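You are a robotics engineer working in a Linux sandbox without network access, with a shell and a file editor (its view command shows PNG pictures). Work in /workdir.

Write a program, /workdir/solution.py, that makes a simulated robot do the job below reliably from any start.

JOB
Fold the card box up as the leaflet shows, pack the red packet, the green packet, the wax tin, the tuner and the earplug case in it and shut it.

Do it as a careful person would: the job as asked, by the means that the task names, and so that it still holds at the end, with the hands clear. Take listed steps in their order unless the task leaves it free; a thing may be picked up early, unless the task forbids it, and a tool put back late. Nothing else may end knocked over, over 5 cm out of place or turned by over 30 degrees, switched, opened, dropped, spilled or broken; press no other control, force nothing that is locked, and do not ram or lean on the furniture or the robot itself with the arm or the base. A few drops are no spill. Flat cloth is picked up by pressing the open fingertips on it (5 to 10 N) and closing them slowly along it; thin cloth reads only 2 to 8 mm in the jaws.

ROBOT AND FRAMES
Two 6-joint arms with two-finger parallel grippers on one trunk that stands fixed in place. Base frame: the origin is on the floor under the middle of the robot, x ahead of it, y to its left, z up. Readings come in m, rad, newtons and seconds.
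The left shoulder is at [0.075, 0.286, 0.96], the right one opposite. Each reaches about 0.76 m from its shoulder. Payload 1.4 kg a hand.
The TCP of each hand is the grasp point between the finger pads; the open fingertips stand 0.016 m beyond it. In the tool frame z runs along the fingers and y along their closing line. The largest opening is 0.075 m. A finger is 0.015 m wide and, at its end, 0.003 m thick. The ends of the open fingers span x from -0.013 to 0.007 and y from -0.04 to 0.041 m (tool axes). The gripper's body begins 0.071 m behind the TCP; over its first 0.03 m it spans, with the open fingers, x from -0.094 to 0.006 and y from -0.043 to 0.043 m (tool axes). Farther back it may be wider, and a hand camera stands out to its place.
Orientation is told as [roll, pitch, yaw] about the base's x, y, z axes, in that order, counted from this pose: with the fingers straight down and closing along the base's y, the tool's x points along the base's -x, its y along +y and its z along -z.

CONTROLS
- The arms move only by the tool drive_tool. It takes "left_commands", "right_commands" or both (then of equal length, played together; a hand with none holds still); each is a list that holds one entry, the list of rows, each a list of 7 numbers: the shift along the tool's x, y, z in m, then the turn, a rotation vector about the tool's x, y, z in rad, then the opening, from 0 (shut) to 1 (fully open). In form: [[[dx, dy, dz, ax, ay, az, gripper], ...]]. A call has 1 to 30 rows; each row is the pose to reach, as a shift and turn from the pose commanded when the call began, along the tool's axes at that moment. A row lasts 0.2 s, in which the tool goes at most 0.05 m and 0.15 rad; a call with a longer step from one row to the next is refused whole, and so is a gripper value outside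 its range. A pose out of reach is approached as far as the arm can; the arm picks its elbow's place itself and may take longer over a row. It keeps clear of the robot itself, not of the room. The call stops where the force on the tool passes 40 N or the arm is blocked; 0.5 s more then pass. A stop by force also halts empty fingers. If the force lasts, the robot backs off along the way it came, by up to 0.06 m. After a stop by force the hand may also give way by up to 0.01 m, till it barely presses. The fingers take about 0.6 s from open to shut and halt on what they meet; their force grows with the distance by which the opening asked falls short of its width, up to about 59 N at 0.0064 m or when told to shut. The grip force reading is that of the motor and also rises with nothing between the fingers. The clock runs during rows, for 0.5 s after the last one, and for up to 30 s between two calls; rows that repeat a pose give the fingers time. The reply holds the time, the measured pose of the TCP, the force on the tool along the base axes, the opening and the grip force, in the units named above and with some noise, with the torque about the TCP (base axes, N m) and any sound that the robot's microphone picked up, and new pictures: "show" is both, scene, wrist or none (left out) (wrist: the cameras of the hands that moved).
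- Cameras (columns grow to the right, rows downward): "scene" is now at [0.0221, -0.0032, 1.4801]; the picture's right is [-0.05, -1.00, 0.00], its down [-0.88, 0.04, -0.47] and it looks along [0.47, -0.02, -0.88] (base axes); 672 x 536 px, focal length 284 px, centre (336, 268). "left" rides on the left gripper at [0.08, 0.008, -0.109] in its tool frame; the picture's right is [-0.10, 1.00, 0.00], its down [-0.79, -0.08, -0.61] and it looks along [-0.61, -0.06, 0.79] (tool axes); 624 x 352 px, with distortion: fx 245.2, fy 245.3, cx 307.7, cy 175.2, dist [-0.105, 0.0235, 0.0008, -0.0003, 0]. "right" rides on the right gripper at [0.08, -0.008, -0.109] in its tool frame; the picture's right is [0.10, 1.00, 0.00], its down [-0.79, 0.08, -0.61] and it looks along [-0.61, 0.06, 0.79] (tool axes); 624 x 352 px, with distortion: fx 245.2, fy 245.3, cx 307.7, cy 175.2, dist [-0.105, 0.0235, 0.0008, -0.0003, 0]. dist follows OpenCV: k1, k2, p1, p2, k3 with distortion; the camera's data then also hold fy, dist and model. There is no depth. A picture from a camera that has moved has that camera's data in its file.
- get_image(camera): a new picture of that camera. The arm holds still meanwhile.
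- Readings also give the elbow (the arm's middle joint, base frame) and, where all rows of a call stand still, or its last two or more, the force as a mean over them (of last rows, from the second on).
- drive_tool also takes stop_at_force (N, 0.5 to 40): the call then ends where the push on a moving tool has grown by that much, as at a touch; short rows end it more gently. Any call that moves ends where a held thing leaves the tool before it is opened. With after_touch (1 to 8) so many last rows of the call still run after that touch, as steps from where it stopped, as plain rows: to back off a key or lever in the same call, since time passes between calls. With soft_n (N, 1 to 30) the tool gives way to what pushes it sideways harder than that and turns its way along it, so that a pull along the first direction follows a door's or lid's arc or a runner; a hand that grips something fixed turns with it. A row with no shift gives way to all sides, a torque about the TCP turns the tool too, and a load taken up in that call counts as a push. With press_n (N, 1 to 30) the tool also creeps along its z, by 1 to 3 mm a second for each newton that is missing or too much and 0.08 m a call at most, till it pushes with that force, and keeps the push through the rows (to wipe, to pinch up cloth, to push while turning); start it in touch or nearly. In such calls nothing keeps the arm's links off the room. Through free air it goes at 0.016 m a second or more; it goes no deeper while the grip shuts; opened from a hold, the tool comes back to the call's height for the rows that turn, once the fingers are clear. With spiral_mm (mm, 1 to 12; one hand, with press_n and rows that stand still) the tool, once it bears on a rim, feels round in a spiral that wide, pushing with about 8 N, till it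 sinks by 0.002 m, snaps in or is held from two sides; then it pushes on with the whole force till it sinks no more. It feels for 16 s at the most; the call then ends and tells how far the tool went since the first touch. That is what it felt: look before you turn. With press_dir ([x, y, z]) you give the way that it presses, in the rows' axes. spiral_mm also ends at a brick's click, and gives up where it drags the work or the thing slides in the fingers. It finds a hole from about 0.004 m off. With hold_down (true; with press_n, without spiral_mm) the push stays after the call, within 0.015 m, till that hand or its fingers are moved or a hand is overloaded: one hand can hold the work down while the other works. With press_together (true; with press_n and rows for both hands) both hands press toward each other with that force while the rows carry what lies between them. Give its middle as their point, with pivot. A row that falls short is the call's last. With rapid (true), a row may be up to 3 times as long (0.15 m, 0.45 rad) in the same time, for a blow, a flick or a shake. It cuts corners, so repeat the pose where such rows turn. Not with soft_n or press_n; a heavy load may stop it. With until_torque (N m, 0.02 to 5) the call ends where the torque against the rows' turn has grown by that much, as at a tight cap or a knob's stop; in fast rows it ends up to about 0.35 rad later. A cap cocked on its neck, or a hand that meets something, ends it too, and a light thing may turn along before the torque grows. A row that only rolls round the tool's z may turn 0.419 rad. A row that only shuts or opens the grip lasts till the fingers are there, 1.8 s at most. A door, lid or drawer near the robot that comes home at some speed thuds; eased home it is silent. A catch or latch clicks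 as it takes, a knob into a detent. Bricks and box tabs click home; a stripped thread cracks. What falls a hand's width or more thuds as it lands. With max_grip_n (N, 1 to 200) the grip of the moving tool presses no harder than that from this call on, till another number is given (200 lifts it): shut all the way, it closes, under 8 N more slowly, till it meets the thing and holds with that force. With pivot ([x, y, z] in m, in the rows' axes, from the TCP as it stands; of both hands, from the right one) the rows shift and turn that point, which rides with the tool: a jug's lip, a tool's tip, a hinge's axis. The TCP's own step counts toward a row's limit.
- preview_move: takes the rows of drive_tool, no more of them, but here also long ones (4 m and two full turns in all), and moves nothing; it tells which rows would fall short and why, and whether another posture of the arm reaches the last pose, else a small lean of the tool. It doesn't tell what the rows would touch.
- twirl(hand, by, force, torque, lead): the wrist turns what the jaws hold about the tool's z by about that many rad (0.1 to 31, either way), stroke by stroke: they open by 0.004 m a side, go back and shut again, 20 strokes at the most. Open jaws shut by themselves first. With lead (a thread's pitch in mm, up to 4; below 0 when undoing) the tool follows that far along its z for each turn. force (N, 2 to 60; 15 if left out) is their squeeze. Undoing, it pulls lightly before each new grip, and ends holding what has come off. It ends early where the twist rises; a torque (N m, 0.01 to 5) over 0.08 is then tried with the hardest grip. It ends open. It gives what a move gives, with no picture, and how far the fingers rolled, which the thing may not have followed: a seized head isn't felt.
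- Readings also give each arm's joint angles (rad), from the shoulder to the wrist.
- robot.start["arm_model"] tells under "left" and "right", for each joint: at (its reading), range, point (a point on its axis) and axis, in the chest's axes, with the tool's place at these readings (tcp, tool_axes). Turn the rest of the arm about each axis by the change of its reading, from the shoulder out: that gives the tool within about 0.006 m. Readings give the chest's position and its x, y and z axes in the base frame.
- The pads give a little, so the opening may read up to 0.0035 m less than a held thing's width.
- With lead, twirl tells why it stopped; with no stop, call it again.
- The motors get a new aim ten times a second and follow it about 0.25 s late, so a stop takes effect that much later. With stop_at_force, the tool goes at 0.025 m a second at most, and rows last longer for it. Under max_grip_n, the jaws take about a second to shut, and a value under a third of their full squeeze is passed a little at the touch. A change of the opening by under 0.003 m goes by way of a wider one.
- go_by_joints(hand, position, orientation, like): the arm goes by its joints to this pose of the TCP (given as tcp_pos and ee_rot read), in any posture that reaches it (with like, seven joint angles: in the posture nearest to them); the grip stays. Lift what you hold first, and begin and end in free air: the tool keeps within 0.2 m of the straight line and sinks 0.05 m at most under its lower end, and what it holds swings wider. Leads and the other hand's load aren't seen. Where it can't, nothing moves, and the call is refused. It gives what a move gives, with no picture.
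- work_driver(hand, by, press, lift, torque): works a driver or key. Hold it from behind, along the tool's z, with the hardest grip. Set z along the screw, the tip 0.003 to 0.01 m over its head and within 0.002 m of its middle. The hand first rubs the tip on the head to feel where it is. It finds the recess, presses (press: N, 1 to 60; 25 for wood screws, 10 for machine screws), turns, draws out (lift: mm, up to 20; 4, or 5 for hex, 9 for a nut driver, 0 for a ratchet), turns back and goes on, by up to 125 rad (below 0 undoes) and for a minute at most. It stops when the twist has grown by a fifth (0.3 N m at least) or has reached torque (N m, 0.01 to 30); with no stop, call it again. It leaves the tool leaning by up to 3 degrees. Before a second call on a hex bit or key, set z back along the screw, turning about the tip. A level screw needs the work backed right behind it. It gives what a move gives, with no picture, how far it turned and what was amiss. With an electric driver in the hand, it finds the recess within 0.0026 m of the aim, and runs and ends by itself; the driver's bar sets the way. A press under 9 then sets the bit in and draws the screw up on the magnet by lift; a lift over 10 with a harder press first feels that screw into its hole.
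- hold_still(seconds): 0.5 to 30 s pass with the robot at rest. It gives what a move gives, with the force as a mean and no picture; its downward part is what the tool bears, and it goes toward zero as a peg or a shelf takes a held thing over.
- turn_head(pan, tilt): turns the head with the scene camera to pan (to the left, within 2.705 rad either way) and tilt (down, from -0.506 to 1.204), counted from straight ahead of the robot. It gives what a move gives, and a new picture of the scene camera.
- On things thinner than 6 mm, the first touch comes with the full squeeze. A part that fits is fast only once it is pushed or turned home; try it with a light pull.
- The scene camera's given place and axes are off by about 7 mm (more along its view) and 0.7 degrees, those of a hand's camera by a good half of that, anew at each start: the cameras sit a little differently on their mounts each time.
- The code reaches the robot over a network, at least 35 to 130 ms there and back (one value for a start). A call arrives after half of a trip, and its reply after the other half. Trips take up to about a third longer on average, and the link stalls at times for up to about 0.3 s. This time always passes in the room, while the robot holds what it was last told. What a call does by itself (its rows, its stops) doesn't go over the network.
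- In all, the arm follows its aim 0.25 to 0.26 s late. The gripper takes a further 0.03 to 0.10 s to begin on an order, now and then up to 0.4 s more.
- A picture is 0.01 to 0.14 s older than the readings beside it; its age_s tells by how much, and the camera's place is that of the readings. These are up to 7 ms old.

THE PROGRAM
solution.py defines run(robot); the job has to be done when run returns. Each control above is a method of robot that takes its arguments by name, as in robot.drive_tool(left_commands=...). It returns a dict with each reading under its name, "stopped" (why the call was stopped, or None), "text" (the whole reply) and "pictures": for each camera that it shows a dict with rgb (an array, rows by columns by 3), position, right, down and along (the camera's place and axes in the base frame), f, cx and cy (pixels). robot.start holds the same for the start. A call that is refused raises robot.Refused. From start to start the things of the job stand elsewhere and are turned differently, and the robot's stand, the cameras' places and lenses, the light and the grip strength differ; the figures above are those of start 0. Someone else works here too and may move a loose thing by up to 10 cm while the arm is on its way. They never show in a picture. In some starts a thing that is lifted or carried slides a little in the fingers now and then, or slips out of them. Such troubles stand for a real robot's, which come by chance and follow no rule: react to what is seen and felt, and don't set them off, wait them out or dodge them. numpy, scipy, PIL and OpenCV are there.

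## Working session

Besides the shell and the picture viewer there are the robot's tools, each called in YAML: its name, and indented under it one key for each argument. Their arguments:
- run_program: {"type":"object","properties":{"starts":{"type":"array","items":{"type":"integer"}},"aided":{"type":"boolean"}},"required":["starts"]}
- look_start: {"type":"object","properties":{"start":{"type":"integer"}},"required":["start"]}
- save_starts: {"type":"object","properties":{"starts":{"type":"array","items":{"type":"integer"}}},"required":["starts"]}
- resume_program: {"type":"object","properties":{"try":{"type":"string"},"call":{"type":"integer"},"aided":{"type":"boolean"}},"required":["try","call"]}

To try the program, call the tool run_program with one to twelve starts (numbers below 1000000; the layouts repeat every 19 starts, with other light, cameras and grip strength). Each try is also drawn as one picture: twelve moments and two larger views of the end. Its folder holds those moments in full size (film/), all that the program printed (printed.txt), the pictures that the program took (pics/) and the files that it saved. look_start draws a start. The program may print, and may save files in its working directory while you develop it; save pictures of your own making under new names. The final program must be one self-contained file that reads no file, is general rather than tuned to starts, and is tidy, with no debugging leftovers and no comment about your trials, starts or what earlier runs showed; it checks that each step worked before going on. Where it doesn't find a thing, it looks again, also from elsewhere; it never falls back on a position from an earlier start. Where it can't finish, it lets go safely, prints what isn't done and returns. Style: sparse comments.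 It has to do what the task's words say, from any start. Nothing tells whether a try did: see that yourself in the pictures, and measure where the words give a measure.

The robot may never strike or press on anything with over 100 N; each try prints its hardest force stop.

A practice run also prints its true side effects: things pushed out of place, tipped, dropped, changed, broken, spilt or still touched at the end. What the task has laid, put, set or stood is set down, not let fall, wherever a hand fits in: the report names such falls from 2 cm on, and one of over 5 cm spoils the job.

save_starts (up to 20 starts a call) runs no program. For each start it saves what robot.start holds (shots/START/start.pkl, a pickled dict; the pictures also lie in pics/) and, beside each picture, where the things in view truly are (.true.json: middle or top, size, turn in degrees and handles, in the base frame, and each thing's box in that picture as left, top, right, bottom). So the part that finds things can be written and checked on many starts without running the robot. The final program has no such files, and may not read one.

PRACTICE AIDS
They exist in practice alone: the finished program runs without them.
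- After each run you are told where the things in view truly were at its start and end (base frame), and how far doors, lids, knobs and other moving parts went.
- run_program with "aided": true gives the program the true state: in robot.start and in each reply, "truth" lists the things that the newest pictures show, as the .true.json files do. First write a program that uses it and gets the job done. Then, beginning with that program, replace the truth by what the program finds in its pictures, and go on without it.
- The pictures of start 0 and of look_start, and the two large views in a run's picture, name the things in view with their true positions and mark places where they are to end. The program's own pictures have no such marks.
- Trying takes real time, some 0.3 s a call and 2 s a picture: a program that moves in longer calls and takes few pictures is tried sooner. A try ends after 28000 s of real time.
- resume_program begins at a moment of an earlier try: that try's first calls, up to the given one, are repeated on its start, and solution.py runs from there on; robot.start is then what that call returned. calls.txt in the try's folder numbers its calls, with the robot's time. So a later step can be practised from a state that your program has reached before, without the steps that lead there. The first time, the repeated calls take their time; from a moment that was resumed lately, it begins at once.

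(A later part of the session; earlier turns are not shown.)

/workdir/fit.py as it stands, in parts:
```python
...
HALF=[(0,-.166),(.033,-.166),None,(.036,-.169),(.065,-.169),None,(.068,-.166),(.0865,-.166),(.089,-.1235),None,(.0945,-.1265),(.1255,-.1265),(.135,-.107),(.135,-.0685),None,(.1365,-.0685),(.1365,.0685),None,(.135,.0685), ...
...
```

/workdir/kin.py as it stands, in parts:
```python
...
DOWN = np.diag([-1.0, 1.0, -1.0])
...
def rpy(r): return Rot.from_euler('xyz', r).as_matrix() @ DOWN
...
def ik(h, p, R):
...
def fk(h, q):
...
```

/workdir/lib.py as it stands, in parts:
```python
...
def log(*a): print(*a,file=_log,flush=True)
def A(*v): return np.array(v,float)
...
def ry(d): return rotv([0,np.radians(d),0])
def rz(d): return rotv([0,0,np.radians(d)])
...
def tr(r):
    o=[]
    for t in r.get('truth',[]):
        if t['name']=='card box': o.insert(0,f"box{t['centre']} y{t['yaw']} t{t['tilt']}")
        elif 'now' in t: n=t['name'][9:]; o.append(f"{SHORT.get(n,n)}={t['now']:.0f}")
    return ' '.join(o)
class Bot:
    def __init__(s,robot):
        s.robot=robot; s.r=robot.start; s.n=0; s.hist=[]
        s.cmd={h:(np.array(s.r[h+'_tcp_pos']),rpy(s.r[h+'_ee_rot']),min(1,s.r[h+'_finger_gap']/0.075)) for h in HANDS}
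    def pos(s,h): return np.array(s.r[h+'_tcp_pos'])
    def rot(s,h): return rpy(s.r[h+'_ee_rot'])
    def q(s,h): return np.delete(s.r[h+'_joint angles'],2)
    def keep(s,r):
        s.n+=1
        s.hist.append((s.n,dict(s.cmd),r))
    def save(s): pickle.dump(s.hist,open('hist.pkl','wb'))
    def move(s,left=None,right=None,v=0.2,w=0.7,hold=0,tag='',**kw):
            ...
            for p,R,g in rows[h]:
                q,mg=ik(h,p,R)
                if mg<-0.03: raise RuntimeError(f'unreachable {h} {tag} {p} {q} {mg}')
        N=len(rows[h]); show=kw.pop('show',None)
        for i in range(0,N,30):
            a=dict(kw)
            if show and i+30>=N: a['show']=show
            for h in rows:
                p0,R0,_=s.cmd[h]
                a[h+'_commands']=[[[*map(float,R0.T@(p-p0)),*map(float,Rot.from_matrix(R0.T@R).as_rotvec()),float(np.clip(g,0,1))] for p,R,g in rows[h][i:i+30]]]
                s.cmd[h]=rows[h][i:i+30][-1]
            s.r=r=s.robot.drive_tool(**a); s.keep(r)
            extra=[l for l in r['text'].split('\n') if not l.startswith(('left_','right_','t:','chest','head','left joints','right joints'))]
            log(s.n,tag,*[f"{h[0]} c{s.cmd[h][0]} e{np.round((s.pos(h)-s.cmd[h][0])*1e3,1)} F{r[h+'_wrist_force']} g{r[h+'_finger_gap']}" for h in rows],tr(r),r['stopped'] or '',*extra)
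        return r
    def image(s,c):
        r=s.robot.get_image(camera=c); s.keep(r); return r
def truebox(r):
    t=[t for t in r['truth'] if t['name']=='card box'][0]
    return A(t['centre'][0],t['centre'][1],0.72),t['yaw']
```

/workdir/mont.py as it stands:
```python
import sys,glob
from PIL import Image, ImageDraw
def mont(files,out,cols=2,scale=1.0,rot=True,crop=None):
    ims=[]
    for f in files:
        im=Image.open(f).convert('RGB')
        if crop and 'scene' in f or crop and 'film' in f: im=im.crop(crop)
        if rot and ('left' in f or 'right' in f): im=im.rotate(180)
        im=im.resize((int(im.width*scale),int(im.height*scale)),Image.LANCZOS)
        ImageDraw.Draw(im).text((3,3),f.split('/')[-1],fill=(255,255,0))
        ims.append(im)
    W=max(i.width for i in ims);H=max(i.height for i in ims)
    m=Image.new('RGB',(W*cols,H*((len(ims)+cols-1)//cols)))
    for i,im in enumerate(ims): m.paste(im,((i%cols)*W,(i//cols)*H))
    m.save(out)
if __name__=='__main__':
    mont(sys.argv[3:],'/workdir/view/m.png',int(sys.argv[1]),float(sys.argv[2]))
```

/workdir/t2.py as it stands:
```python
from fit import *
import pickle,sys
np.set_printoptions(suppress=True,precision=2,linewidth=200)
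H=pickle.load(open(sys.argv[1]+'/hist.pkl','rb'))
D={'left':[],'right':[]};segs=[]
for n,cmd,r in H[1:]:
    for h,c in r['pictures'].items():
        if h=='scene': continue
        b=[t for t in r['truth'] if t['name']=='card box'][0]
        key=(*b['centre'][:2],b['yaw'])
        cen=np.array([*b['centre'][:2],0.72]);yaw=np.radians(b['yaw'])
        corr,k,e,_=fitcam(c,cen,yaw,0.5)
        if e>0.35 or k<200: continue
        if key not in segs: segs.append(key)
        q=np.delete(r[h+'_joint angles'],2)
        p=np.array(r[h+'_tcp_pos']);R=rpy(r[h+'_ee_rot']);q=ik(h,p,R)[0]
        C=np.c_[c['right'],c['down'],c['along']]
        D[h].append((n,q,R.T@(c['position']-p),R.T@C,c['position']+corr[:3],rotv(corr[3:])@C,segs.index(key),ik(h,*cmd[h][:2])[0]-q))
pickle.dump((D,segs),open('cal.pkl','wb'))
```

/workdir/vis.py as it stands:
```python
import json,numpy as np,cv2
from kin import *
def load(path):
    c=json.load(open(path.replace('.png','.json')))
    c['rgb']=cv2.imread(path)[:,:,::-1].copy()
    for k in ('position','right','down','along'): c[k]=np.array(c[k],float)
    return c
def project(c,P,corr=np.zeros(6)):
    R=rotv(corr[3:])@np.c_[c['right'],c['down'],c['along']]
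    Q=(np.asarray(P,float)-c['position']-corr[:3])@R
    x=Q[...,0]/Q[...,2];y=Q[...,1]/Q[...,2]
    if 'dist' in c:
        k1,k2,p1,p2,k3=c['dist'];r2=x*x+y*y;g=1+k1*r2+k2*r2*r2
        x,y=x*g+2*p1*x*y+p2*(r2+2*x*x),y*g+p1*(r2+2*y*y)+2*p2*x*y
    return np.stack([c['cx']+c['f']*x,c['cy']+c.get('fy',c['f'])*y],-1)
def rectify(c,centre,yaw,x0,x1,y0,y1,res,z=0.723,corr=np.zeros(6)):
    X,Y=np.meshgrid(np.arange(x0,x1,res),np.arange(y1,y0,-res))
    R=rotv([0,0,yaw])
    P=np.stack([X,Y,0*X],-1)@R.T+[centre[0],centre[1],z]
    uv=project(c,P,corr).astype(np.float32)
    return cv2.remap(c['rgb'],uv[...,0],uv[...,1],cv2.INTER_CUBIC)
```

```bash
cd /workdir
python3 - <<'EOF'
s=open('lib.py').read()
s=s.replace("class Bot:","""OFF={'left':np.radians([0.1,0.03,0.57,-0.91,0.59,1.99]),'right':np.radians([-1.31,0.59,0.03,0.97,-0.99,1.07])}
def shift(h,p,R,sg): return fk(h,ik(h,p,R)[0]+sg*OFF[h])[:2]
def tip(p,R,g,f=0):
    return (np.array(p)-R@[0,f*g*0.0375,0.016],R,g)
class Bot:""")
s=s.replace("s.cmd={h:(np.array(s.r[h+'_tcp_pos']),rpy(s.r[h+'_ee_rot']),","s.cmd={h:(s.pos(h),s.rot(h),")
s=s.replace("def pos(s,h): return np.array(s.r[h+'_tcp_pos'])","def pose(s,h): return shift(h,np.array(s.r[h+'_tcp_pos']),rpy(s.r[h+'_ee_rot']),1)\n    def pos(s,h): return s.pose(h)[0]")
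s=s.replace("def rot(s,h): return rpy(s.r[h+'_ee_rot'])","def rot(s,h): return s.pose(h)[1]")
s=s.replace("p0,R0,_=s.cmd[h]","p0,R0=shift(h,*s.cmd[h][:2],-1)")
s=s.replace("for p,R,g in rows[h][i:i+30]]]","for p,R,g in [(*shift(h,p,R,-1),g) for p,R,g in rows[h][i:i+30]]]]")
open('lib.py','w').write(s)
EOF
cat > exp.py <<'EOF'
from lib import *
def main(b):
    c,yaw=truebox(b.r); Y=rz(yaw)
    B=lambda x,y,z: c+Y@A(x,y,z)/1e3
    T=lambda lean: Y@ry(lean)@rz(90)@DOWN
    b.move(left=tip(B(-200,0,60),T(0),0),right=tip(B(60,0,60),T(25),0),show='both')
    for z in (10,4,2,0,-2,-4,-6,-10,-14,10):
        b.move(left=tip(B(-200,0,z),T(0),0),right=tip(B(60,0,z+3),T(25),0),hold=1,tag=z)
    R=T(-25)
    b.move(left=tip(B(-147,0,15),R,1,1),right=tip(B(60,0,-5),T(25),0),hold=3,show='both')
    b.move(left=tip(B(-147,0,-1),R,1,1))
    for x in (-140,-136,-132,-128):
        b.move(left=tip(B(x,0,-1),R,1,1),tag=x)
    b.image('left')
    for a in (10,20,30,45,60,75,90):
        b.move(left=tip(B(-91.5-38*np.cos(np.radians(a)),0,38*np.sin(np.radians(a))),R,1,1),tag=a,show='wrist' if a in(30,60,90) else None)
    b.move(left=tip(B(-150,0,40),R,1,1),show='wrist')
EOF
```

```text
(no output)
```

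run_program:
  starts: [1]
  aided: true

```text
start 1: the program ran to its end; ended at 25 s after 26 calls; force stops 0; side effects: kit box is still touched; picture: runs/006_start1/film.png
truly, at the start (base frame, m): card box middle [0.341, 0.06, 0.721], turned -71.0 degrees; red packet middle [0.331, -0.21, 0.734], turned 15.0 degrees; card box inside top [0.343, 0.061, 0.723], turned -71.0 degrees; green packet middle [0.417, -0.188, 0.734], turned 15.0 degrees; wax tin middle [0.347, -0.278, 0.734], turned 15.0 degrees; tuner middle [0.434, -0.256, 0.734], turned 15.0 degrees; earplug case middle [0.407, -0.333, 0.734], turned 15.0 degrees; card box front wall middle [0.252, 0.03, 0.721], turned to -0.0 degrees (shut 90.0, open 0.0); card box wall top middle [0.228, 0.021, 0.721], turned to -0.0 degrees (shut 90.0, open 0.0); card box inner wall middle [0.204, 0.013, 0.721], turned to 0.0 degrees (shut 90.0, open 0.0); card box right front ear middle [0.287, -0.079, 0.721], turned to -0.0 degrees (shut 90.0, open 0.0); card box right side middle [0.378, -0.048, 0.721], turned to 0.0 degrees (shut 90.0, open 0.0); card box left front ear middle [0.213, 0.137, 0.721], turned to -0.0 degrees (shut 90.0, open 0.0); card box left side middle [0.305, 0.168, 0.721], turned to 0.0 degrees (shut 90.0, open 0.0); goods tray middle [0.39, -0.267, 0.726], turned 15.0 degrees; card box back wall middle [0.431, 0.091, 0.721], turned to -0.0 degrees (shut 90.0, open 0.0)
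truly, at the end (base frame, m): card box middle [0.341, 0.061, 0.721], turned -71.0 degrees; red packet middle [0.331, -0.21, 0.734], turned 15.0 degrees; card box inside top [0.343, 0.061, 0.723], turned -71.0 degrees; green packet middle [0.417, -0.188, 0.734], turned 15.0 degrees; wax tin middle [0.347, -0.278, 0.734], turned 15.0 degrees; tuner middle [0.434, -0.256, 0.734], turned 15.0 degrees; earplug case middle [0.407, -0.333, 0.734], turned 15.0 degrees; card box right side middle [0.378, -0.047, 0.722], turned to 0.0 degrees (shut 90.0, open 0.0); card box left side middle [0.305, 0.169, 0.721], turned to 0.0 degrees (shut 90.0, open 0.0); card box right back ear middle [0.467, -0.017, 0.722], turned to 0.0 degrees (shut 90.0, open 0.0); card box right front ear middle [0.287, -0.079, 0.722], turned to 0.0 degrees (shut 90.0, open 0.0); card box back wall middle [0.431, 0.091, 0.721], turned to 0.0 degrees (shut 90.0, open 0.0); card box left back ear middle [0.393, 0.199, 0.722], turned to 0.0 degrees (shut 90.0, open 0.0); card box front wall middle [0.252, 0.03, 0.721], turned to 0.0 degrees (shut 90.0, open 0.0); card box left front ear middle [0.213, 0.137, 0.722], turned to -0.0 degrees (shut 90.0, open 0.0); card box wall top middle [0.228, 0.022, 0.722], turned to -0.0 degrees (shut 90.0, open 0.0)
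truly, parts that move: card box front wall turns from 90 (shut) to 0 (open) degrees: -0 at the start, -0 to -0 on the way, 0 at the end; card box wall top turns from 90 (shut) to 0 (open) degrees: -0 at the start, -0 to -0 on the way, -0 at the end; card box inner wall turns from 90 (shut) to 0 (open) degrees: 0 at the start, 0 to 0 on the way, -0 at the end; card box right front ear turns from 90 (shut) to 0 (open) degrees: -0 at the start, -0 to -0 on the way, 0 at the end; card box right side turns from 90 (shut) to 0 (open) degrees: 0 at the start, 0 to 0 on the way, 0 at the end; card box left front ear turns from 90 (shut) to 0 (open) degrees: -0 at the start, -0 to -0 on the way, -0 at the end; card box left side turns from 90 (shut) to 0 (open) degrees: 0 at the start, 0 to 0 on the way, 0 at the end; card box back wall turns from 90 (shut) to 0 (open) degrees: -0 at the start, -0 to -0 on the way, 0 at the end
```

```bash
cd /workdir && cat > L.sh <<'EOF'
d=$(ls -d /workdir/runs/* | tail -1)
sed -E 's/ [a-z]+=-?0\b//g; s/ c\[[^]]*\]//g; s/  +/ /g' $d/log.txt
EOF
bash L.sh; python3 mont.py 3 1 $(ls runs/006_start1/pics/*left.png | tail -n 6)
```

```text
1 l e[ 2.5 -2.7 0.3] F[-1.5, 0.1, 1.5] g0.0 r e[-2.9 -3.8 1.9] F[-5.7, -4.9, -0.8] g0.0 box[0.341, 0.06, 0.721] y-71.0 t0 
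2 10 l e[ 1.6 -1.3 -0.8] F[-1.2, 0.0, 2.3] g0.0 r e[ 1.6 -1.5 3.4] F[-0.6, 0.4, 0.9] g0.0 box[0.341, 0.06, 0.721] y-71.0 t0 
3 4 l e[ 0.9 -0.8 -0.7] F[1.0, -0.5, 1.0] g0.0 r e[ 0.7 -2.2 1.1] F[0.0, -0.7, 0.4] g0.0 box[0.341, 0.06, 0.721] y-71.0 t0 
4 2 l e[ 0.9 -0.9 -0.5] F[0.1, -0.5, 0.5] g0.0 r e[ 1.3 -1.3 2. ] F[-0.2, -0.7, 0.1] g0.0 box[0.341, 0.06, 0.721] y-71.0 t0 
5 0 l e[ 0.8 -1. -0.2] F[-1.7, 0.5, 0.7] g0.0 r e[ 0.6 -1.6 1.2] F[-0.2, -0.3, 1.4] g0.0 box[0.341, 0.06, 0.721] y-71.0 t0 
6 -2 l e[ 1.2 -0.9 0.5] F[0.0, 0.1, 0.9] g0.0 r e[ 0.3 -1.9 0.9] F[-1.6, -0.2, 0.2] g0.0 box[0.341, 0.06, 0.721] y-71.0 t0 
7 -4 l e[ 1.1 -1.1 1.9] F[-0.5, -0.8, 3.2] g0.0 r e[ 0.4 -1.9 2.8] F[-2.4, -1.8, 2.2] g0.0 box[0.341, 0.06, 0.721] y-71.0 t0 
8 -6 l e[ 1.2 -1.1 3.8] F[0.0, 0.2, 5.3] g0.0 r e[ 0.4 -1.9 4.6] F[-2.4, -2.9, 3.0] g0.0 box[0.341, 0.06, 0.721] y-71.0 t0 
9 -10 l e[ 1.2 -0.8 7.5] F[-1.3, 0.2, 9.2] g0.0 r e[ 0.3 -2. 7.9] F[-5.5, -4.4, 4.2] g0.0 box[0.341, 0.06, 0.721] y-71.0 t0 
10 -14 l e[ 1.1 -1.1 11.3] F[-1.9, 0.6, 15.1] g0.0 r e[-0.1 -1.6 11.8] F[-4.6, -3.8, 5.4] g0.0 box[0.341, 0.06, 0.721] y-71.0 t0 
11 10 l e[-0.4 -0.8 -1.4] F[1.1, 0.4, -1.5] g0.0 r e[-3. -3.8 -5.8] F[1.1, 0.3, -2.8] g0.0 box[0.341, 0.06, 0.721] y-71.0 t0 
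12 l e[ 0.6 2.1 -1.5] F[-0.5, 0.9, 0.1] g0.0751 r e[ 1.2 -0.6 6.8] F[-0.7, -1.1, 3.5] g0.0 box[0.341, 0.06, 0.721] y-71.0 t0 
13 l e[1.5 1.3 0.6] F[-2.4, 1.8, 4.5] g0.0751 box[0.341, 0.06, 0.721] y-71.0 t0 
14 -140 l e[-0.4 7.3 -0.1] F[-1.3, 5.4, 7.4] g0.0751 box[0.341, 0.06, 0.721] y-71.0 t0 
15 -136 l e[-1.6 10.4 -0.6] F[-1.0, 6.9, 4.5] g0.0751 box[0.341, 0.06, 0.721] y-71.0 t0 
16 -132 l e[-2.6 13.5 -1. ] F[-0.9, 6.5, 8.3] g0.0751 box[0.341, 0.06, 0.721] y-71.0 t0 
17 -128 l e[-3.8 16.8 -1.4] F[-1.6, 8.2, 9.0] g0.0751 box[0.341, 0.06, 0.721] y-71.0 t0 
19 10 l e[-5.3 4.2 -4.8] F[2.6, -0.9, -3.6] g0.0751 box[0.341, 0.06, 0.721] y-71.0 t0 
20 20 l e[-1.8 2.9 -3.7] F[0.0, 0.1, -1.4] g0.0751 box[0.341, 0.06, 0.721] y-71.0 t0 
21 30 l e[-0.8 3.1 -3.8] F[-1.0, 0.1, -1.0] g0.0751 box[0.341, 0.06, 0.721] y-71.0 t0 
22 45 l e[-0.2 2.2 -3.5] F[-1.5, 0.8, -0.9] g0.0751 box[0.341, 0.06, 0.721] y-71.0 t0 
23 60 l e[-1.2 2.4 -3. ] F[0.4, 0.7, -1.0] g0.0751 box[0.341, 0.06, 0.721] y-71.0 t0 
24 75 l e[-1.4 2.1 -2.7] F[-1.1, 0.0, -3.5] g0.0751 box[0.341, 0.061, 0.721] y-71.0 t0 
25 90 l e[-0.8 0.6 -0.4] F[0.7, -0.3, -0.3] g0.0751 box[0.341, 0.061, 0.721] y-71.0 t0 
26 l e[ 0.3 -0.7 0.2] F[2.7, -0.4, -1.9] g0.0751 box[0.341, 0.061, 0.721] y-71.0 t0 
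```

View /workdir/view/m.png

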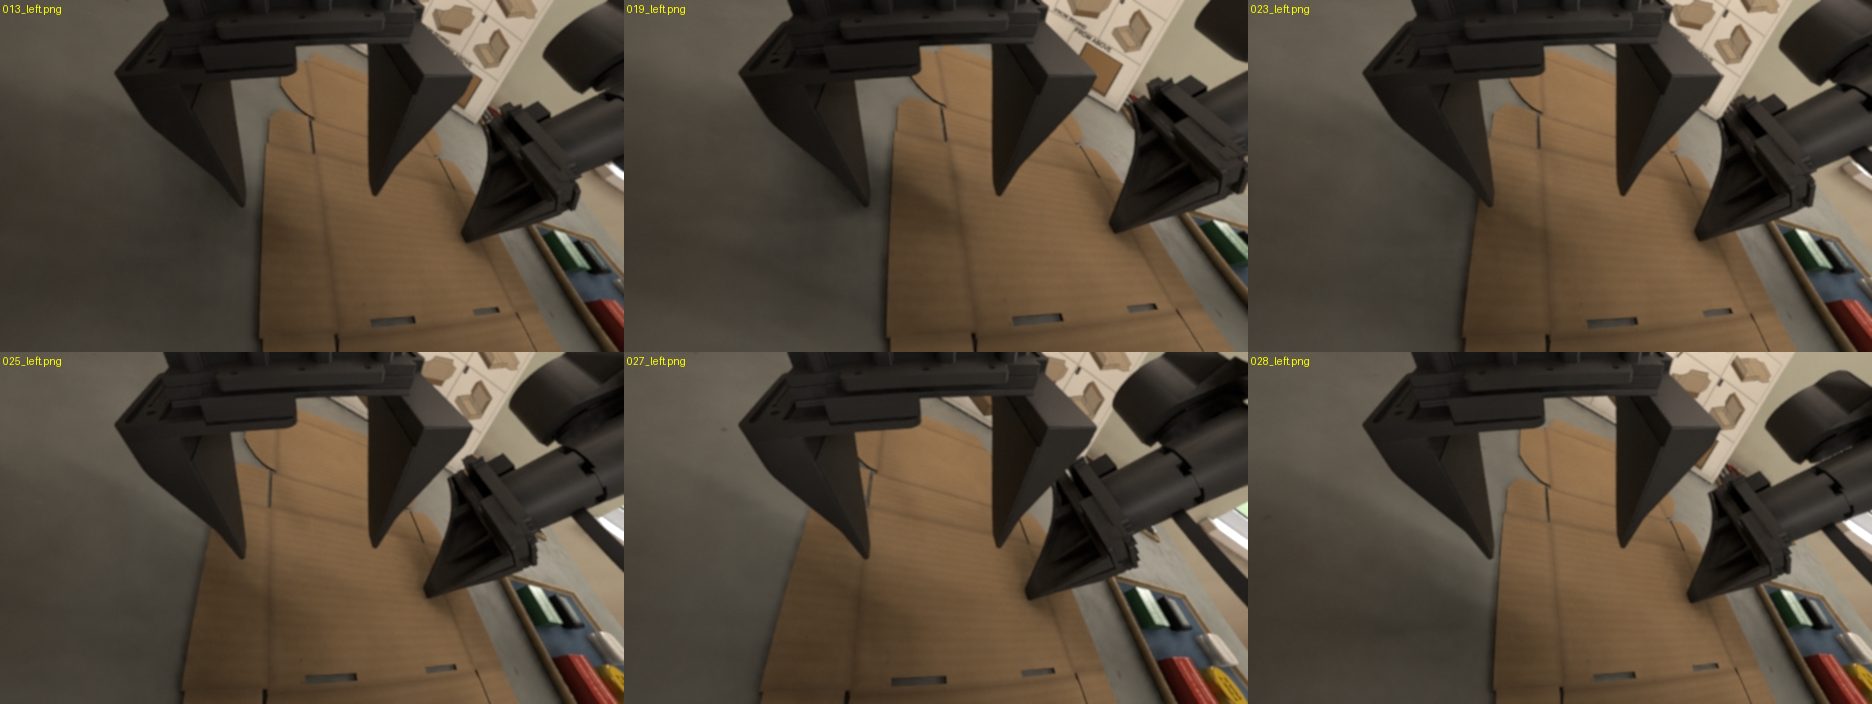

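```bash
cd /workdir && python3 - <<'EOF'
s=open('lib.py').read()
a=s.index('            log(s.n,tag');b=s.index('\n',a)
s=s[:a]+'''            log(s.n,tag,*[s.desc(h) for h in rows],tr(r),r['stopped'] or '',*extra)
            if 'out of reach' in r['text']: raise RuntimeError(r['text'][-600:])'''+s[b:]
s=s.replace("    def save(s)","""    c=np.zeros(3);Y=np.eye(3);fing={'left':0,'right':0}
    def desc(s,h):
        p,R=s.pose(h);g=s.r[h+'_finger_gap'];t=p+R@[0,s.fing[h]*g/2,0.016]
        f=lambda v,k: ','.join(f'{x:.{k}f}' for x in v)
        return f"{h[0]}({f((t-s.c)@s.Y*1e3,1)}) F({f(s.r[h+'_wrist_force']@s.Y,0)}) g{g*1e3:.0f}"
    def save(s)""")
s=s.replace('''f"box{t['centre']} y{t['yaw']} t{t['tilt']}"''','''f"B{t['centre'][0]*1e3:.0f},{t['centre'][1]*1e3:.0f},{t['centre'][2]*1e3-720:.0f},{t['yaw']:.0f},{t['tilt']}"''')
open('lib.py','w').write(s)
EOF
cat > exp.py <<'EOF'
from lib import *
def main(b):
    c,yaw=truebox(b.r); Y=rz(yaw); b.c=c;b.Y=Y
    B=lambda x,y,z: c+Y@A(x,y,z)/1e3
    T=lambda lean: Y@ry(lean)@rz(90)@DOWN
    for h,o,s,lean in (('left','right',-1,25),('right','left',1,40)):
        R=T(s*lean); b.fing={h:-s,o:0}
        P=lambda x,z: {h:tip(B(s*x,0,z),R,1,-s)}
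        b.move(**P(142,70),**{o:tip(B(-s*70,0,70),T(-s*25),0)})
        b.move(**P(141,10),**{o:tip(B(-s*60,0,-14),T(-s*25),0)},hold=1,v=0.1)
        b.move(**P(141,-1),v=0.03)
        for x,z in ((134,-1),(128,0),(128,1),(128,2),(128,3),(128,4),(128,6),(128,9)):
            b.move(**P(x,z),tag=(x,z))
        b.image(h)
        for a in (20,30,45,60,75,90):
            b.move(**P(91.5+36*np.cos(np.radians(a)),36*np.sin(np.radians(a))),tag=a,show='wrist' if a in(30,90) else None,v=0.03)
        b.move(**P(150,40),hold=5)
EOF
```

```text
(no output)
```

run_program:
  starts: [1]
  aided: true

```text
start 1: the program ran to its end; ended at 38 s after 38 calls; force stops 0; side effects: kit box is still touched; picture: runs/007_start1/film.png
truly, at the start (base frame, m): card box middle [0.341, 0.06, 0.721], turned -71.0 degrees; red packet middle [0.331, -0.21, 0.734], turned 15.0 degrees; card box inside top [0.343, 0.061, 0.723], turned -71.0 degrees; green packet middle [0.417, -0.188, 0.734], turned 15.0 degrees; wax tin middle [0.347, -0.278, 0.734], turned 15.0 degrees; tuner middle [0.434, -0.256, 0.734], turned 15.0 degrees; earplug case middle [0.407, -0.333, 0.734], turned 15.0 degrees; card box front wall middle [0.252, 0.03, 0.721], turned to -0.0 degrees (shut 90.0, open 0.0); card box wall top middle [0.228, 0.021, 0.721], turned to -0.0 degrees (shut 90.0, open 0.0); card box inner wall middle [0.204, 0.013, 0.721], turned to 0.0 degrees (shut 90.0, open 0.0); card box right front ear middle [0.287, -0.079, 0.721], turned to -0.0 degrees (shut 90.0, open 0.0); card box right side middle [0.378, -0.048, 0.721], turned to 0.0 degrees (shut 90.0, open 0.0); card box left front ear middle [0.213, 0.137, 0.721], turned to -0.0 degrees (shut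 90.0, open 0.0); card box left side middle [0.305, 0.168, 0.721], turned to 0.0 degrees (shut 90.0, open 0.0); goods tray middle [0.39, -0.267, 0.726], turned 15.0 degrees; card box back wall middle [0.431, 0.091, 0.721], turned to -0.0 degrees (shut 90.0, open 0.0)
truly, at the end (base frame, m): card box middle [0.347, 0.05, 0.721], turned -71.0 degrees; red packet middle [0.331, -0.21, 0.734], turned 15.0 degrees; card box inside top [0.348, 0.051, 0.723], turned -71.0 degrees; green packet middle [0.417, -0.188, 0.734], turned 15.0 degrees; wax tin middle [0.347, -0.278, 0.734], turned 15.0 degrees; tuner middle [0.434, -0.256, 0.734], turned 15.0 degrees; earplug case middle [0.407, -0.333, 0.734], turned 15.0 degrees; card box left side middle [0.309, 0.158, 0.722], turned to 0.1 degrees (shut 90.0, open 0.0); card box right side middle [0.384, -0.058, 0.722], turned to -0.0 degrees (shut 90.0, open 0.0); card box left back ear middle [0.397, 0.189, 0.722], turned to 0.1 degrees (shut 90.0, open 0.0); card box left front ear middle [0.218, 0.126, 0.722], turned to 0.1 degrees (shut 90.0, open 0.0); card box back wall middle [0.436, 0.081, 0.721], turned to 0.0 degrees (shut 90.0, open 0.0); card box right front ear middle [0.293, -0.089, 0.722], turned to 0.0 degrees (shut 90.0, open 0.0); card box front wall middle [0.258, 0.019, 0.722], turned to 0.0 degrees (shut 90.0, open 0.0); card box right back ear middle [0.473, -0.026, 0.722], turned to 0.1 degrees (shut 90.0, open 0.0); card box wall top middle [0.233, 0.01, 0.722], turned to 0.0 degrees (shut 90.0, open 0.0)
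truly, parts that move: card box front wall turns from 90 (shut) to 0 (open) degrees: -0 at the start, -0 to -0 on the way, 0 at the end; card box wall top turns from 90 (shut) to 0 (open) degrees: -0 at the start, -0 to -0 on the way, 0 at the end; card box inner wall turns from 90 (shut) to 0 (open) degrees: 0 at the start, 0 to 0 on the way, 0 at the end; card box right front ear turns from 90 (shut) to 0 (open) degrees: -0 at the start, -0 to -0 on the way, 0 at the end; card box right side turns from 90 (shut) to 0 (open) degrees: 0 at the start, 0 to 0.1 on the way, -0 at the end; card box left front ear turns from 90 (shut) to 0 (open) degrees: -0 at the start, -0 to 0.1 on the way, 0.1 at the end; card box left side turns from 90 (shut) to 0 (open) degrees: 0 at the start, 0 to 0.1 on the way, 0.1 at the end; card box back wall turns from 90 (shut) to 0 (open) degrees: -0 at the start, -0 to -0 on the way, 0 at the end
```

```bash
cd /workdir && cat > M.sh <<'EOF'
d=$(ls -d /workdir/runs/* | tail -1)
python3 /workdir/mont.py ${2:-3} ${3:-0.8} $(ls $d/pics/*.png | grep -v /000_ | tail -n ${1:-6})
EOF
bash L.sh; bash M.sh
```

```text
1 l(-140.8,0.4,70.7) F(0,0,1) g75 r(72.1,-5.2,74.3) F(2,-5,1) g0 B341,60,1,-71,0 
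2 l(-140.1,1.9,9.1) F(1,-1,2) g75 r(61.6,0.5,0.6) F(2,-2,6) g0 B343,62,1,-71,0 
3 l(-140.1,1.4,-0.4) F(0,-1,4) g75 B343,62,1,-71,0 
4 (134, -1) l(-139.1,0.8,-0.3) F(-4,-0,2) g75 B342,62,1,-71,0 
5 (128, 0) l(-136.2,0.5,-0.2) F(-3,0,1) g75 B342,62,1,-71,0 
6 (128, 1) l(-136.3,0.4,-0.3) F(-3,0,2) g75 B342,62,1,-71,0 
7 (128, 2) l(-136.2,0.4,-0.3) F(-4,1,1) g75 B342,62,1,-71,0 
8 (128, 3) l(-136.2,0.4,-0.2) F(-4,0,1) g75 B342,62,1,-71,0 
9 (128, 4) l(-136.4,-1.2,0.0) F(-5,-2,1) g75 B342,62,1,-71,0 
10 (128, 6) l(-136.4,-1.6,0.8) F(-2,0,-1) g75 B342,62,1,-71,0 
11 (128, 9) l(-131.2,-0.3,5.7) F(-0,-0,-1) g75 B342,62,1,-71,0 
13 20 l(-127.8,0.2,9.1) F(-1,-1,-3) g75 B343,62,1,-71,0 
14 30 l(-125.9,-0.3,14.9) F(1,3,-3) g75 B343,62,1,-71,0 
15 45 l(-118.3,0.4,21.4) F(-0,-0,-0) g75 B343,62,1,-71,0 
16 60 l(-110.4,-0.7,28.2) F(0,-1,-0) g75 B343,62,1,-71,0 
17 75 l(-103.5,-0.1,32.2) F(-1,-1,-1) g75 B343,62,1,-71,0 
18 90 l(-92.8,0.3,35.7) F(-1,-0,1) g75 B343,62,1,-71,0 
19 l(-149.2,2.6,40.1) F(1,0,-0) g75 B343,62,1,-71,0 
20 l(-71.9,-0.1,69.9) F(-1,-0,-0) g0 r(143.6,0.3,64.0) F(-0,6,-2) g75 B343,56,1,-71,0 
21 l(-55.6,0.6,1.0) F(-5,-2,13) g0 r(142.5,0.7,11.7) F(-0,-1,1) g75 B346,51,1,-71,0 
22 r(142.1,0.7,1.5) F(1,-2,2) g75 B346,51,1,-71,0 
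23 (134, -1) r(139.0,1.0,1.8) F(1,1,0) g75 B346,51,1,-71,0 
24 (128, 0) r(134.1,2.0,2.0) F(1,5,-1) g75 B346,51,1,-71,0 
25 (128, 1) r(134.2,1.8,1.8) F(1,1,0) g75 B346,51,1,-71,0 
26 (128, 2) r(134.0,1.8,1.7) F(2,1,0) g75 B346,51,1,-71,0 
27 (128, 3) r(133.3,1.5,2.2) F(0,2,-0) g75 B346,51,1,-71,0 
28 (128, 4) r(133.2,1.5,2.3) F(1,2,0) g75 B346,51,1,-71,0 
29 (128, 6) r(133.2,1.4,2.4) F(1,2,-1) g75 B346,51,1,-71,0 
30 (128, 9) r(132.8,2.1,5.0) F(1,2,-1) g75 B346,51,1,-71,0 
32 20 r(127.3,-0.1,8.0) F(1,6,-2) g75 B346,51,1,-71,0 
33 30 r(125.7,-0.8,12.5) F(1,0,-1) g75 B346,50,1,-71,0 
34 45 r(119.7,0.0,20.1) F(1,2,-1) g75 B346,50,1,-71,0 
35 60 r(110.9,-0.2,26.7) F(1,1,-0) g75 B346,50,1,-71,0 
36 75 r(102.1,-0.9,32.4) F(0,2,-1) g75 B346,50,1,-71,0 
37 90 r(92.6,-1.8,34.2) F(0,2,-1) g75 B346,50,1,-71,0 
38 r(151.9,-2.6,38.4) F(-0,-1,-1) g75 B347,50,1,-71,0 
```

View /workdir/view/m.png

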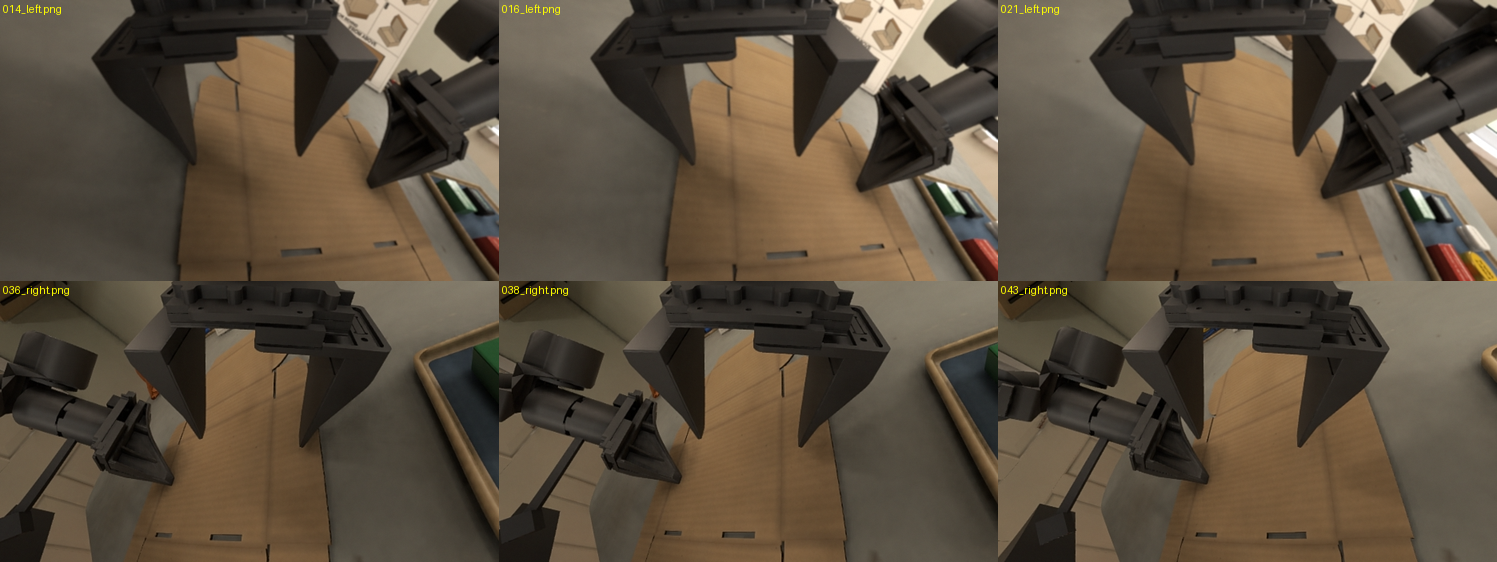

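```bash
cd /workdir && cat > exp.py <<'EOF'
from lib import *
def main(b):
    def loc():
        b.c,yaw=truebox(b.r); b.Y=rz(yaw)
    loc()
    B=lambda x,y,z: b.c+b.Y@A(x,y,z)/1e3
    T=lambda lean: b.Y@ry(lean)@rz(90)@DOWN
    h,o,s='left','right',-1
    b.move(left=tip(B(-160,0,70),T(0),1),right=tip(B(70,0,70),T(10),0),show='both')
    b.move(right=[tip(B(50,0,15),T(10),0),tip(B(50,0,-35),T(10),0)],v=0.08)
    for lean in (10,45,62):
        loc()
        R=T(s*lean); b.fing={h:-s,o:0}
        P=lambda x,z: {h:tip(B(s*x,0,z),R,1,-s)}
        b.move(**P(150,50))
        b.move(**P(142,10),hold=1,v=0.1)
        b.move(**P(142,-1),v=0.03)
        for x,z in ((132,0),(120,-1),(115,0),(115,2),(115,4),(115,6),(115,8),(115,10),(115,14)):
            b.move(**P(x,z),tag=(lean,x,z),show='wrist' if z in (2,14) else None)
EOF
```

```text
(no output)
```

run_program:
  starts: [1]
  aided: true

```text
start 1: the program ran to its end; ended at 37 s after 38 calls; force stops 1, the hardest at 40 N; side effects: kit box is still touched; picture: runs/008_start1/film.png
truly, at the start (base frame, m): card box middle [0.341, 0.06, 0.721], turned -71.0 degrees; red packet middle [0.331, -0.21, 0.734], turned 15.0 degrees; card box inside top [0.343, 0.061, 0.723], turned -71.0 degrees; green packet middle [0.417, -0.188, 0.734], turned 15.0 degrees; wax tin middle [0.347, -0.278, 0.734], turned 15.0 degrees; tuner middle [0.434, -0.256, 0.734], turned 15.0 degrees; earplug case middle [0.407, -0.333, 0.734], turned 15.0 degrees; card box front wall middle [0.252, 0.03, 0.721], turned to -0.0 degrees (shut 90.0, open 0.0); card box wall top middle [0.228, 0.021, 0.721], turned to -0.0 degrees (shut 90.0, open 0.0); card box inner wall middle [0.204, 0.013, 0.721], turned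 to 0.0 degrees (shut 90.0, open 0.0); card box right front ear middle [0.287, -0.079, 0.721], turned to -0.0 degrees (shut 90.0, open 0.0); card box right side middle [0.378, -0.048, 0.721], turned to 0.0 degrees (shut 90.0, open 0.0); card box left front ear middle [0.213, 0.137, 0.721], turned to -0.0 degrees (shut 90.0, open 0.0); card box left side middle [0.305, 0.168, 0.721], turned to 0.0 degrees (shut 90.0, open 0.0); goods tray middle [0.39, -0.267, 0.726], turned 15.0 degrees; card box back wall middle [0.431, 0.091, 0.721], turned to -0.0 degrees (shut 90.0, open 0.0)
truly, at the end (base frame, m): card box middle [0.344, 0.055, 0.721], turned -70.0 degrees; red packet middle [0.331, -0.21, 0.734], turned 15.0 degrees; card box inside top [0.345, 0.055, 0.723], turned -70.0 degrees; green packet middle [0.417, -0.188, 0.734], turned 15.0 degrees; tuner middle [0.434, -0.256, 0.734], turned 15.0 degrees; earplug case middle [0.407, -0.333, 0.734], turned 15.0 degrees; card box left side middle [0.305, 0.162, 0.722], turned to 0.3 degrees (shut 90.0, open 0.0); card box right side middle [0.382, -0.053, 0.722], turned to 0.1 degrees (shut 90.0, open 0.0); card box left back ear middle [0.394, 0.194, 0.722], turned to 0.1 degrees (shut 90.0, open 0.0); card box back wall middle [0.433, 0.086, 0.721], turned to -0.0 degrees (shut 90.0, open 0.0); card box front wall middle [0.255, 0.023, 0.722], turned to 0.1 degrees (shut 90.0, open 0.0); card box right back ear middle [0.47, -0.021, 0.722], turned to 0.1 degrees (shut 90.0, open 0.0); card box right front ear middle [0.291, -0.085, 0.722], turned to 0.1 degrees (shut 90.0, open 0.0); card box left front ear middle [0.214, 0.13, 0.722], turned to 0.0 degrees (shut 90.0, open 0.0); card box wall top middle [0.231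, 0.015, 0.722], turned to -0.0 degrees (shut 90.0, open 0.0); card box inner wall middle [0.207, 0.006, 0.722], turned to -0.0 degrees (shut 90.0, open 0.0)
truly, parts that move: card box front wall turns from 90 (shut) to 0 (open) degrees: -0 at the start, -0 to 0.1 on the way, 0.1 at the end; card box wall top turns from 90 (shut) to 0 (open) degrees: -0 at the start, -0 to -0 on the way, -0 at the end; card box inner wall turns from 90 (shut) to 0 (open) degrees: 0 at the start, 0 to 0 on the way, -0 at the end; card box right front ear turns from 90 (shut) to 0 (open) degrees: -0 at the start, -0 to 0.1 on the way, 0.1 at the end; card box right side turns from 90 (shut) to 0 (open) degrees: 0 at the start, 0 to 0.1 on the way, 0.1 at the end; card box left front ear turns from 90 (shut) to 0 (open) degrees: -0 at the start, -0 to -0 on the way, 0 at the end; card box left side turns from 90 (shut) to 0 (open) degrees: 0 at the start, 0 to 3.9 on the way, 0.3 at the end; card box back wall turns from 90 (shut) to 0 (open) degrees: -0 at the start, -0 to 0.1 on the way, -0 at the end
```

```bash
cd /workdir && bash L.sh; bash M.sh
```

```text
1 l(-157.8,0.3,70.8) F(1,1,2) g75 r(72.0,-5.1,74.4) F(2,-7,-0) g0 B341,60,1,-71,0 
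2 r(52.0,-0.4,-0.3) F(4,-6,15) g0 B341,60,1,-71,0 
3 l(-151.2,1.9,50.8) F(1,2,0) g75 B341,60,1,-71,0 
4 l(-140.9,0.6,10.5) F(0,-0,2) g75 B341,60,1,-71,0 
5 l(-140.6,0.9,0.4) F(0,-1,2) g75 B341,60,1,-71,0 
6 (10, 132, 0) l(-135.4,-2.1,-0.3) F(-2,-2,2) g75 B341,60,1,-71,0 
7 (10, 120, -1) l(-134.7,-3.2,-1.7) F(-4,-1,1) g75 B341,60,1,-71,0 
8 (10, 115, 0) l(-134.5,-3.0,-1.5) F(-5,-0,-1) g75 B341,60,1,-71,0 
9 (10, 115, 2) l(-134.6,-3.0,-1.6) F(-5,1,0) g75 B341,60,1,-71,0 
10 (10, 115, 4) l(-134.6,-2.9,-1.1) F(-4,1,-1) g75 B341,60,1,-71,0 
11 (10, 115, 6) l(-134.8,-3.2,-0.4) F(-4,1,-3) g75 B341,60,1,-71,0 ls=1 
12 (10, 115, 8) l(-134.4,-2.9,1.7) F(-3,1,-2) g75 B341,60,1,-71,0 ls=4 
13 (10, 115, 10) l(-127.7,-6.3,3.6) F(-2,-1,-2) g75 B341,60,1,-71,0 ls=1 
14 (10, 115, 14) l(-116.7,1.9,11.9) F(-1,-1,-1) g75 B341,60,1,-71,0 ls=1 
15 l(-148.0,-0.4,48.4) F(1,1,-3) g75 B341,60,1,-71,0 ls=1 
16 l(-141.0,-0.3,10.3) F(-1,1,1) g75 B341,60,1,-71,0 ls=1 
17 l(-141.7,-1.6,1.1) F(-2,-1,5) g75 B341,60,1,-71,0 ls=1 
18 (45, 132, 0) l(-140.4,-1.6,1.5) F(-9,0,8) g75 B341,60,1,-71,0 ls=1 
19 (45, 120, -1) l(-138.9,-1.8,1.3) F(-19,1,19) g75 B341,60,1,-71,0 ls=1 
20 (45, 115, 0) l(-138.4,-1.9,1.0) F(-23,1,23) g75 B341,60,1,-71,0 ls=1 
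21 (45, 115, 2) l(-138.6,-1.9,1.0) F(-20,0,19) g75 B341,60,1,-71,0 ls=1 
22 (45, 115, 4) l(-132.9,-3.3,1.2) F(-6,-2,4) g75 B342,59,1,-71,0 
23 (45, 115, 6) l(-132.1,-4.2,1.4) F(-9,0,4) g75 B342,58,1,-71,0 
24 (45, 115, 8) l(-132.1,-4.2,1.4) F(-9,1,5) g75 B342,58,1,-71,0 
25 (45, 115, 10) l(-132.1,-4.1,1.5) F(-6,1,2) g75 B342,58,1,-71,0 
26 (45, 115, 14) l(-125.4,-5.2,6.6) F(-1,-0,-2) g75 B342,58,1,-71,0 
27 l(-149.8,-1.2,48.6) F(0,2,-3) g75 B342,58,1,-71,0 
28 l(-142.1,0.5,11.3) F(-1,1,2) g75 B342,58,1,-71,0 
29 l(-142.8,-1.2,2.0) F(-2,-1,7) g75 B342,58,1,-71,0 
30 (62, 132, 0) l(-135.1,1.6,2.3) F(-6,-1,6) g75 B342,58,1,-71,0 
31 (62, 120, -1) l(-133.5,1.4,2.4) F(-20,-1,13) g75 B343,58,1,-71,0 
32 (62, 115, 0) l(-133.3,1.7,3.2) F(-0,-1,-1) g75 B343,56,1,-71,0 stopped in row 1 (left hand): the force on the tool passed its limit at 40 N (the readings are from after the stop); the commanded pose is now the measured one stops so far: 1, the hardest at 40 N stopped in row 1 (left hand): the force on the tool passed its limit at 40 N (the readings are from after the stop); the commanded pose is now the measured one
33 (62, 115, 2) l(-132.2,0.9,3.4) F(-1,-1,-2) g75 B344,55,1,-70,0 stops so far: 1, the hardest at 40 N
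34 (62, 115, 4) l(-131.9,2.0,5.0) F(-0,0,-4) g75 B344,55,1,-70,0 stops so far: 1, the hardest at 40 N
35 (62, 115, 6) l(-132.7,1.5,7.6) F(1,-1,-4) g75 B344,55,1,-70,0 stops so far: 1, the hardest at 40 N
36 (62, 115, 8) l(-131.6,1.4,9.4) F(1,1,-2) g75 B344,55,1,-70,0 stops so far: 1, the hardest at 40 N
37 (62, 115, 10) l(-132.0,1.5,11.0) F(1,0,-4) g75 B344,55,1,-70,0 stops so far: 1, the hardest at 40 N
38 (62, 115, 14) l(-132.6,2.2,14.6) F(2,2,-5) g75 B344,55,1,-70,0 stops so far: 1, the hardest at 40 N
```

View /workdir/view/m.png

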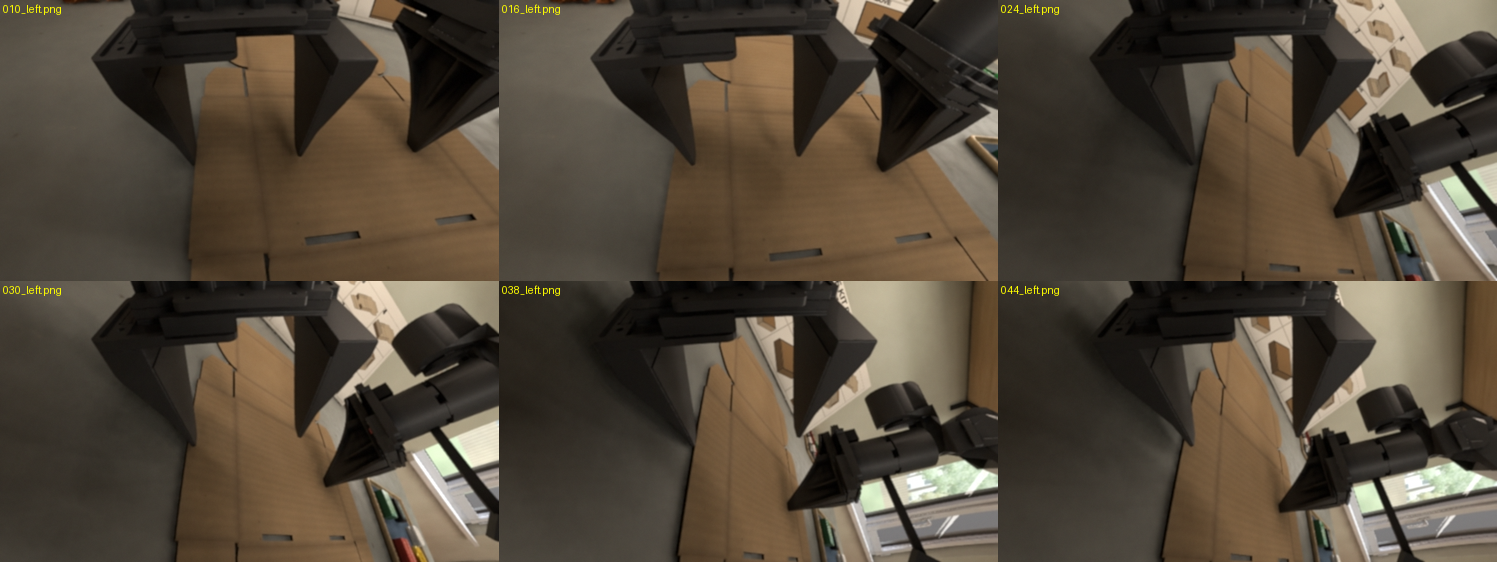

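```bash
cd /workdir && sed -i "s/'left joints','right joints'))/'left joints','right joints','stop'))/" lib.py && cat > exp.py <<'EOF'
from lib import *
def ang(b,n): return [t['now'] for t in b.r['truth'] if t['name']=='card box '+n][0]
def main(b):
    def loc():
        b.c,yaw=truebox(b.r); b.Y=rz(yaw)
    loc()
    B=lambda x,y,z: b.c+b.Y@A(x,y,z)/1e3
    T=lambda lean: b.Y@ry(lean)@rz(90)@DOWN
    h,o,s='left','right',-1
    b.move(left=tip(B(-160,0,70),T(0),1),right=tip(B(70,0,70),T(10),0),show='both')
    b.move(right=[tip(B(70,0,15),T(10),0),tip(B(70,0,-35),T(10),0)],v=0.08)
    def flatten():
        b.move(left=tip(B(-160,0,60),T(-10),0))
        if ang(b,'left side')>1.5:
            b.move(left=[tip(B(-110,0,70),T(-10),0),tip(B(-130,0,-3),T(-10),0),tip(B(-150,0,50),T(-10),0)],v=0.1,tag='flat')
    for lean,pre,v,g in ((12,22,0.1,0.5),(16,36,0.05,0.5),(10,25,0.05,0.0),(30,22,0.05,0)):
        loc()
        R=T(s*lean); b.fing={h:-s,o:0}
        P=lambda x,z: tip(B(s*x,0,z),R,g,-s)
        b.move(left=[P(150,50),P(145,10),P(145,10),P(145,4),P(145,0),P(132,0),P(136-pre,1)],v=0.1,tag=(lean,pre,v,g))
        b.move(left=[P(136-pre,22)],v=v,show='wrist')
        b.move(left=[P(136-pre,22)],hold=5)
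        flatten()
    for d,N,G in ((8,15,8),(20,15,10)):
        loc(); b.fing[h]=1
        g=(45+d+6)/75
        P=lambda lean,z,gg: (tip(B(-91.5+d,0,z),T(-lean),g if gg else g-6/75,-1)[0],T(-lean),gg)
        b.move(left=[P(3,30,g),P(3,10,g),P(3,10,g),P(3,3,g),P(3,3-N,g)],v=0.1,tag=('pinch',d))
        b.move(left=P(3,3-N,0),max_grip_n=G,hold=5,show='wrist')
        for l in (-3,-10,-20):
            b.move(left=P(l,3-N,0),w=0.3)
        b.image('left')
        b.move(left=P(-20,3-N,1))
        b.move(left=P(0,50,1))
        flatten()
EOF
```

```text
(no output)
```

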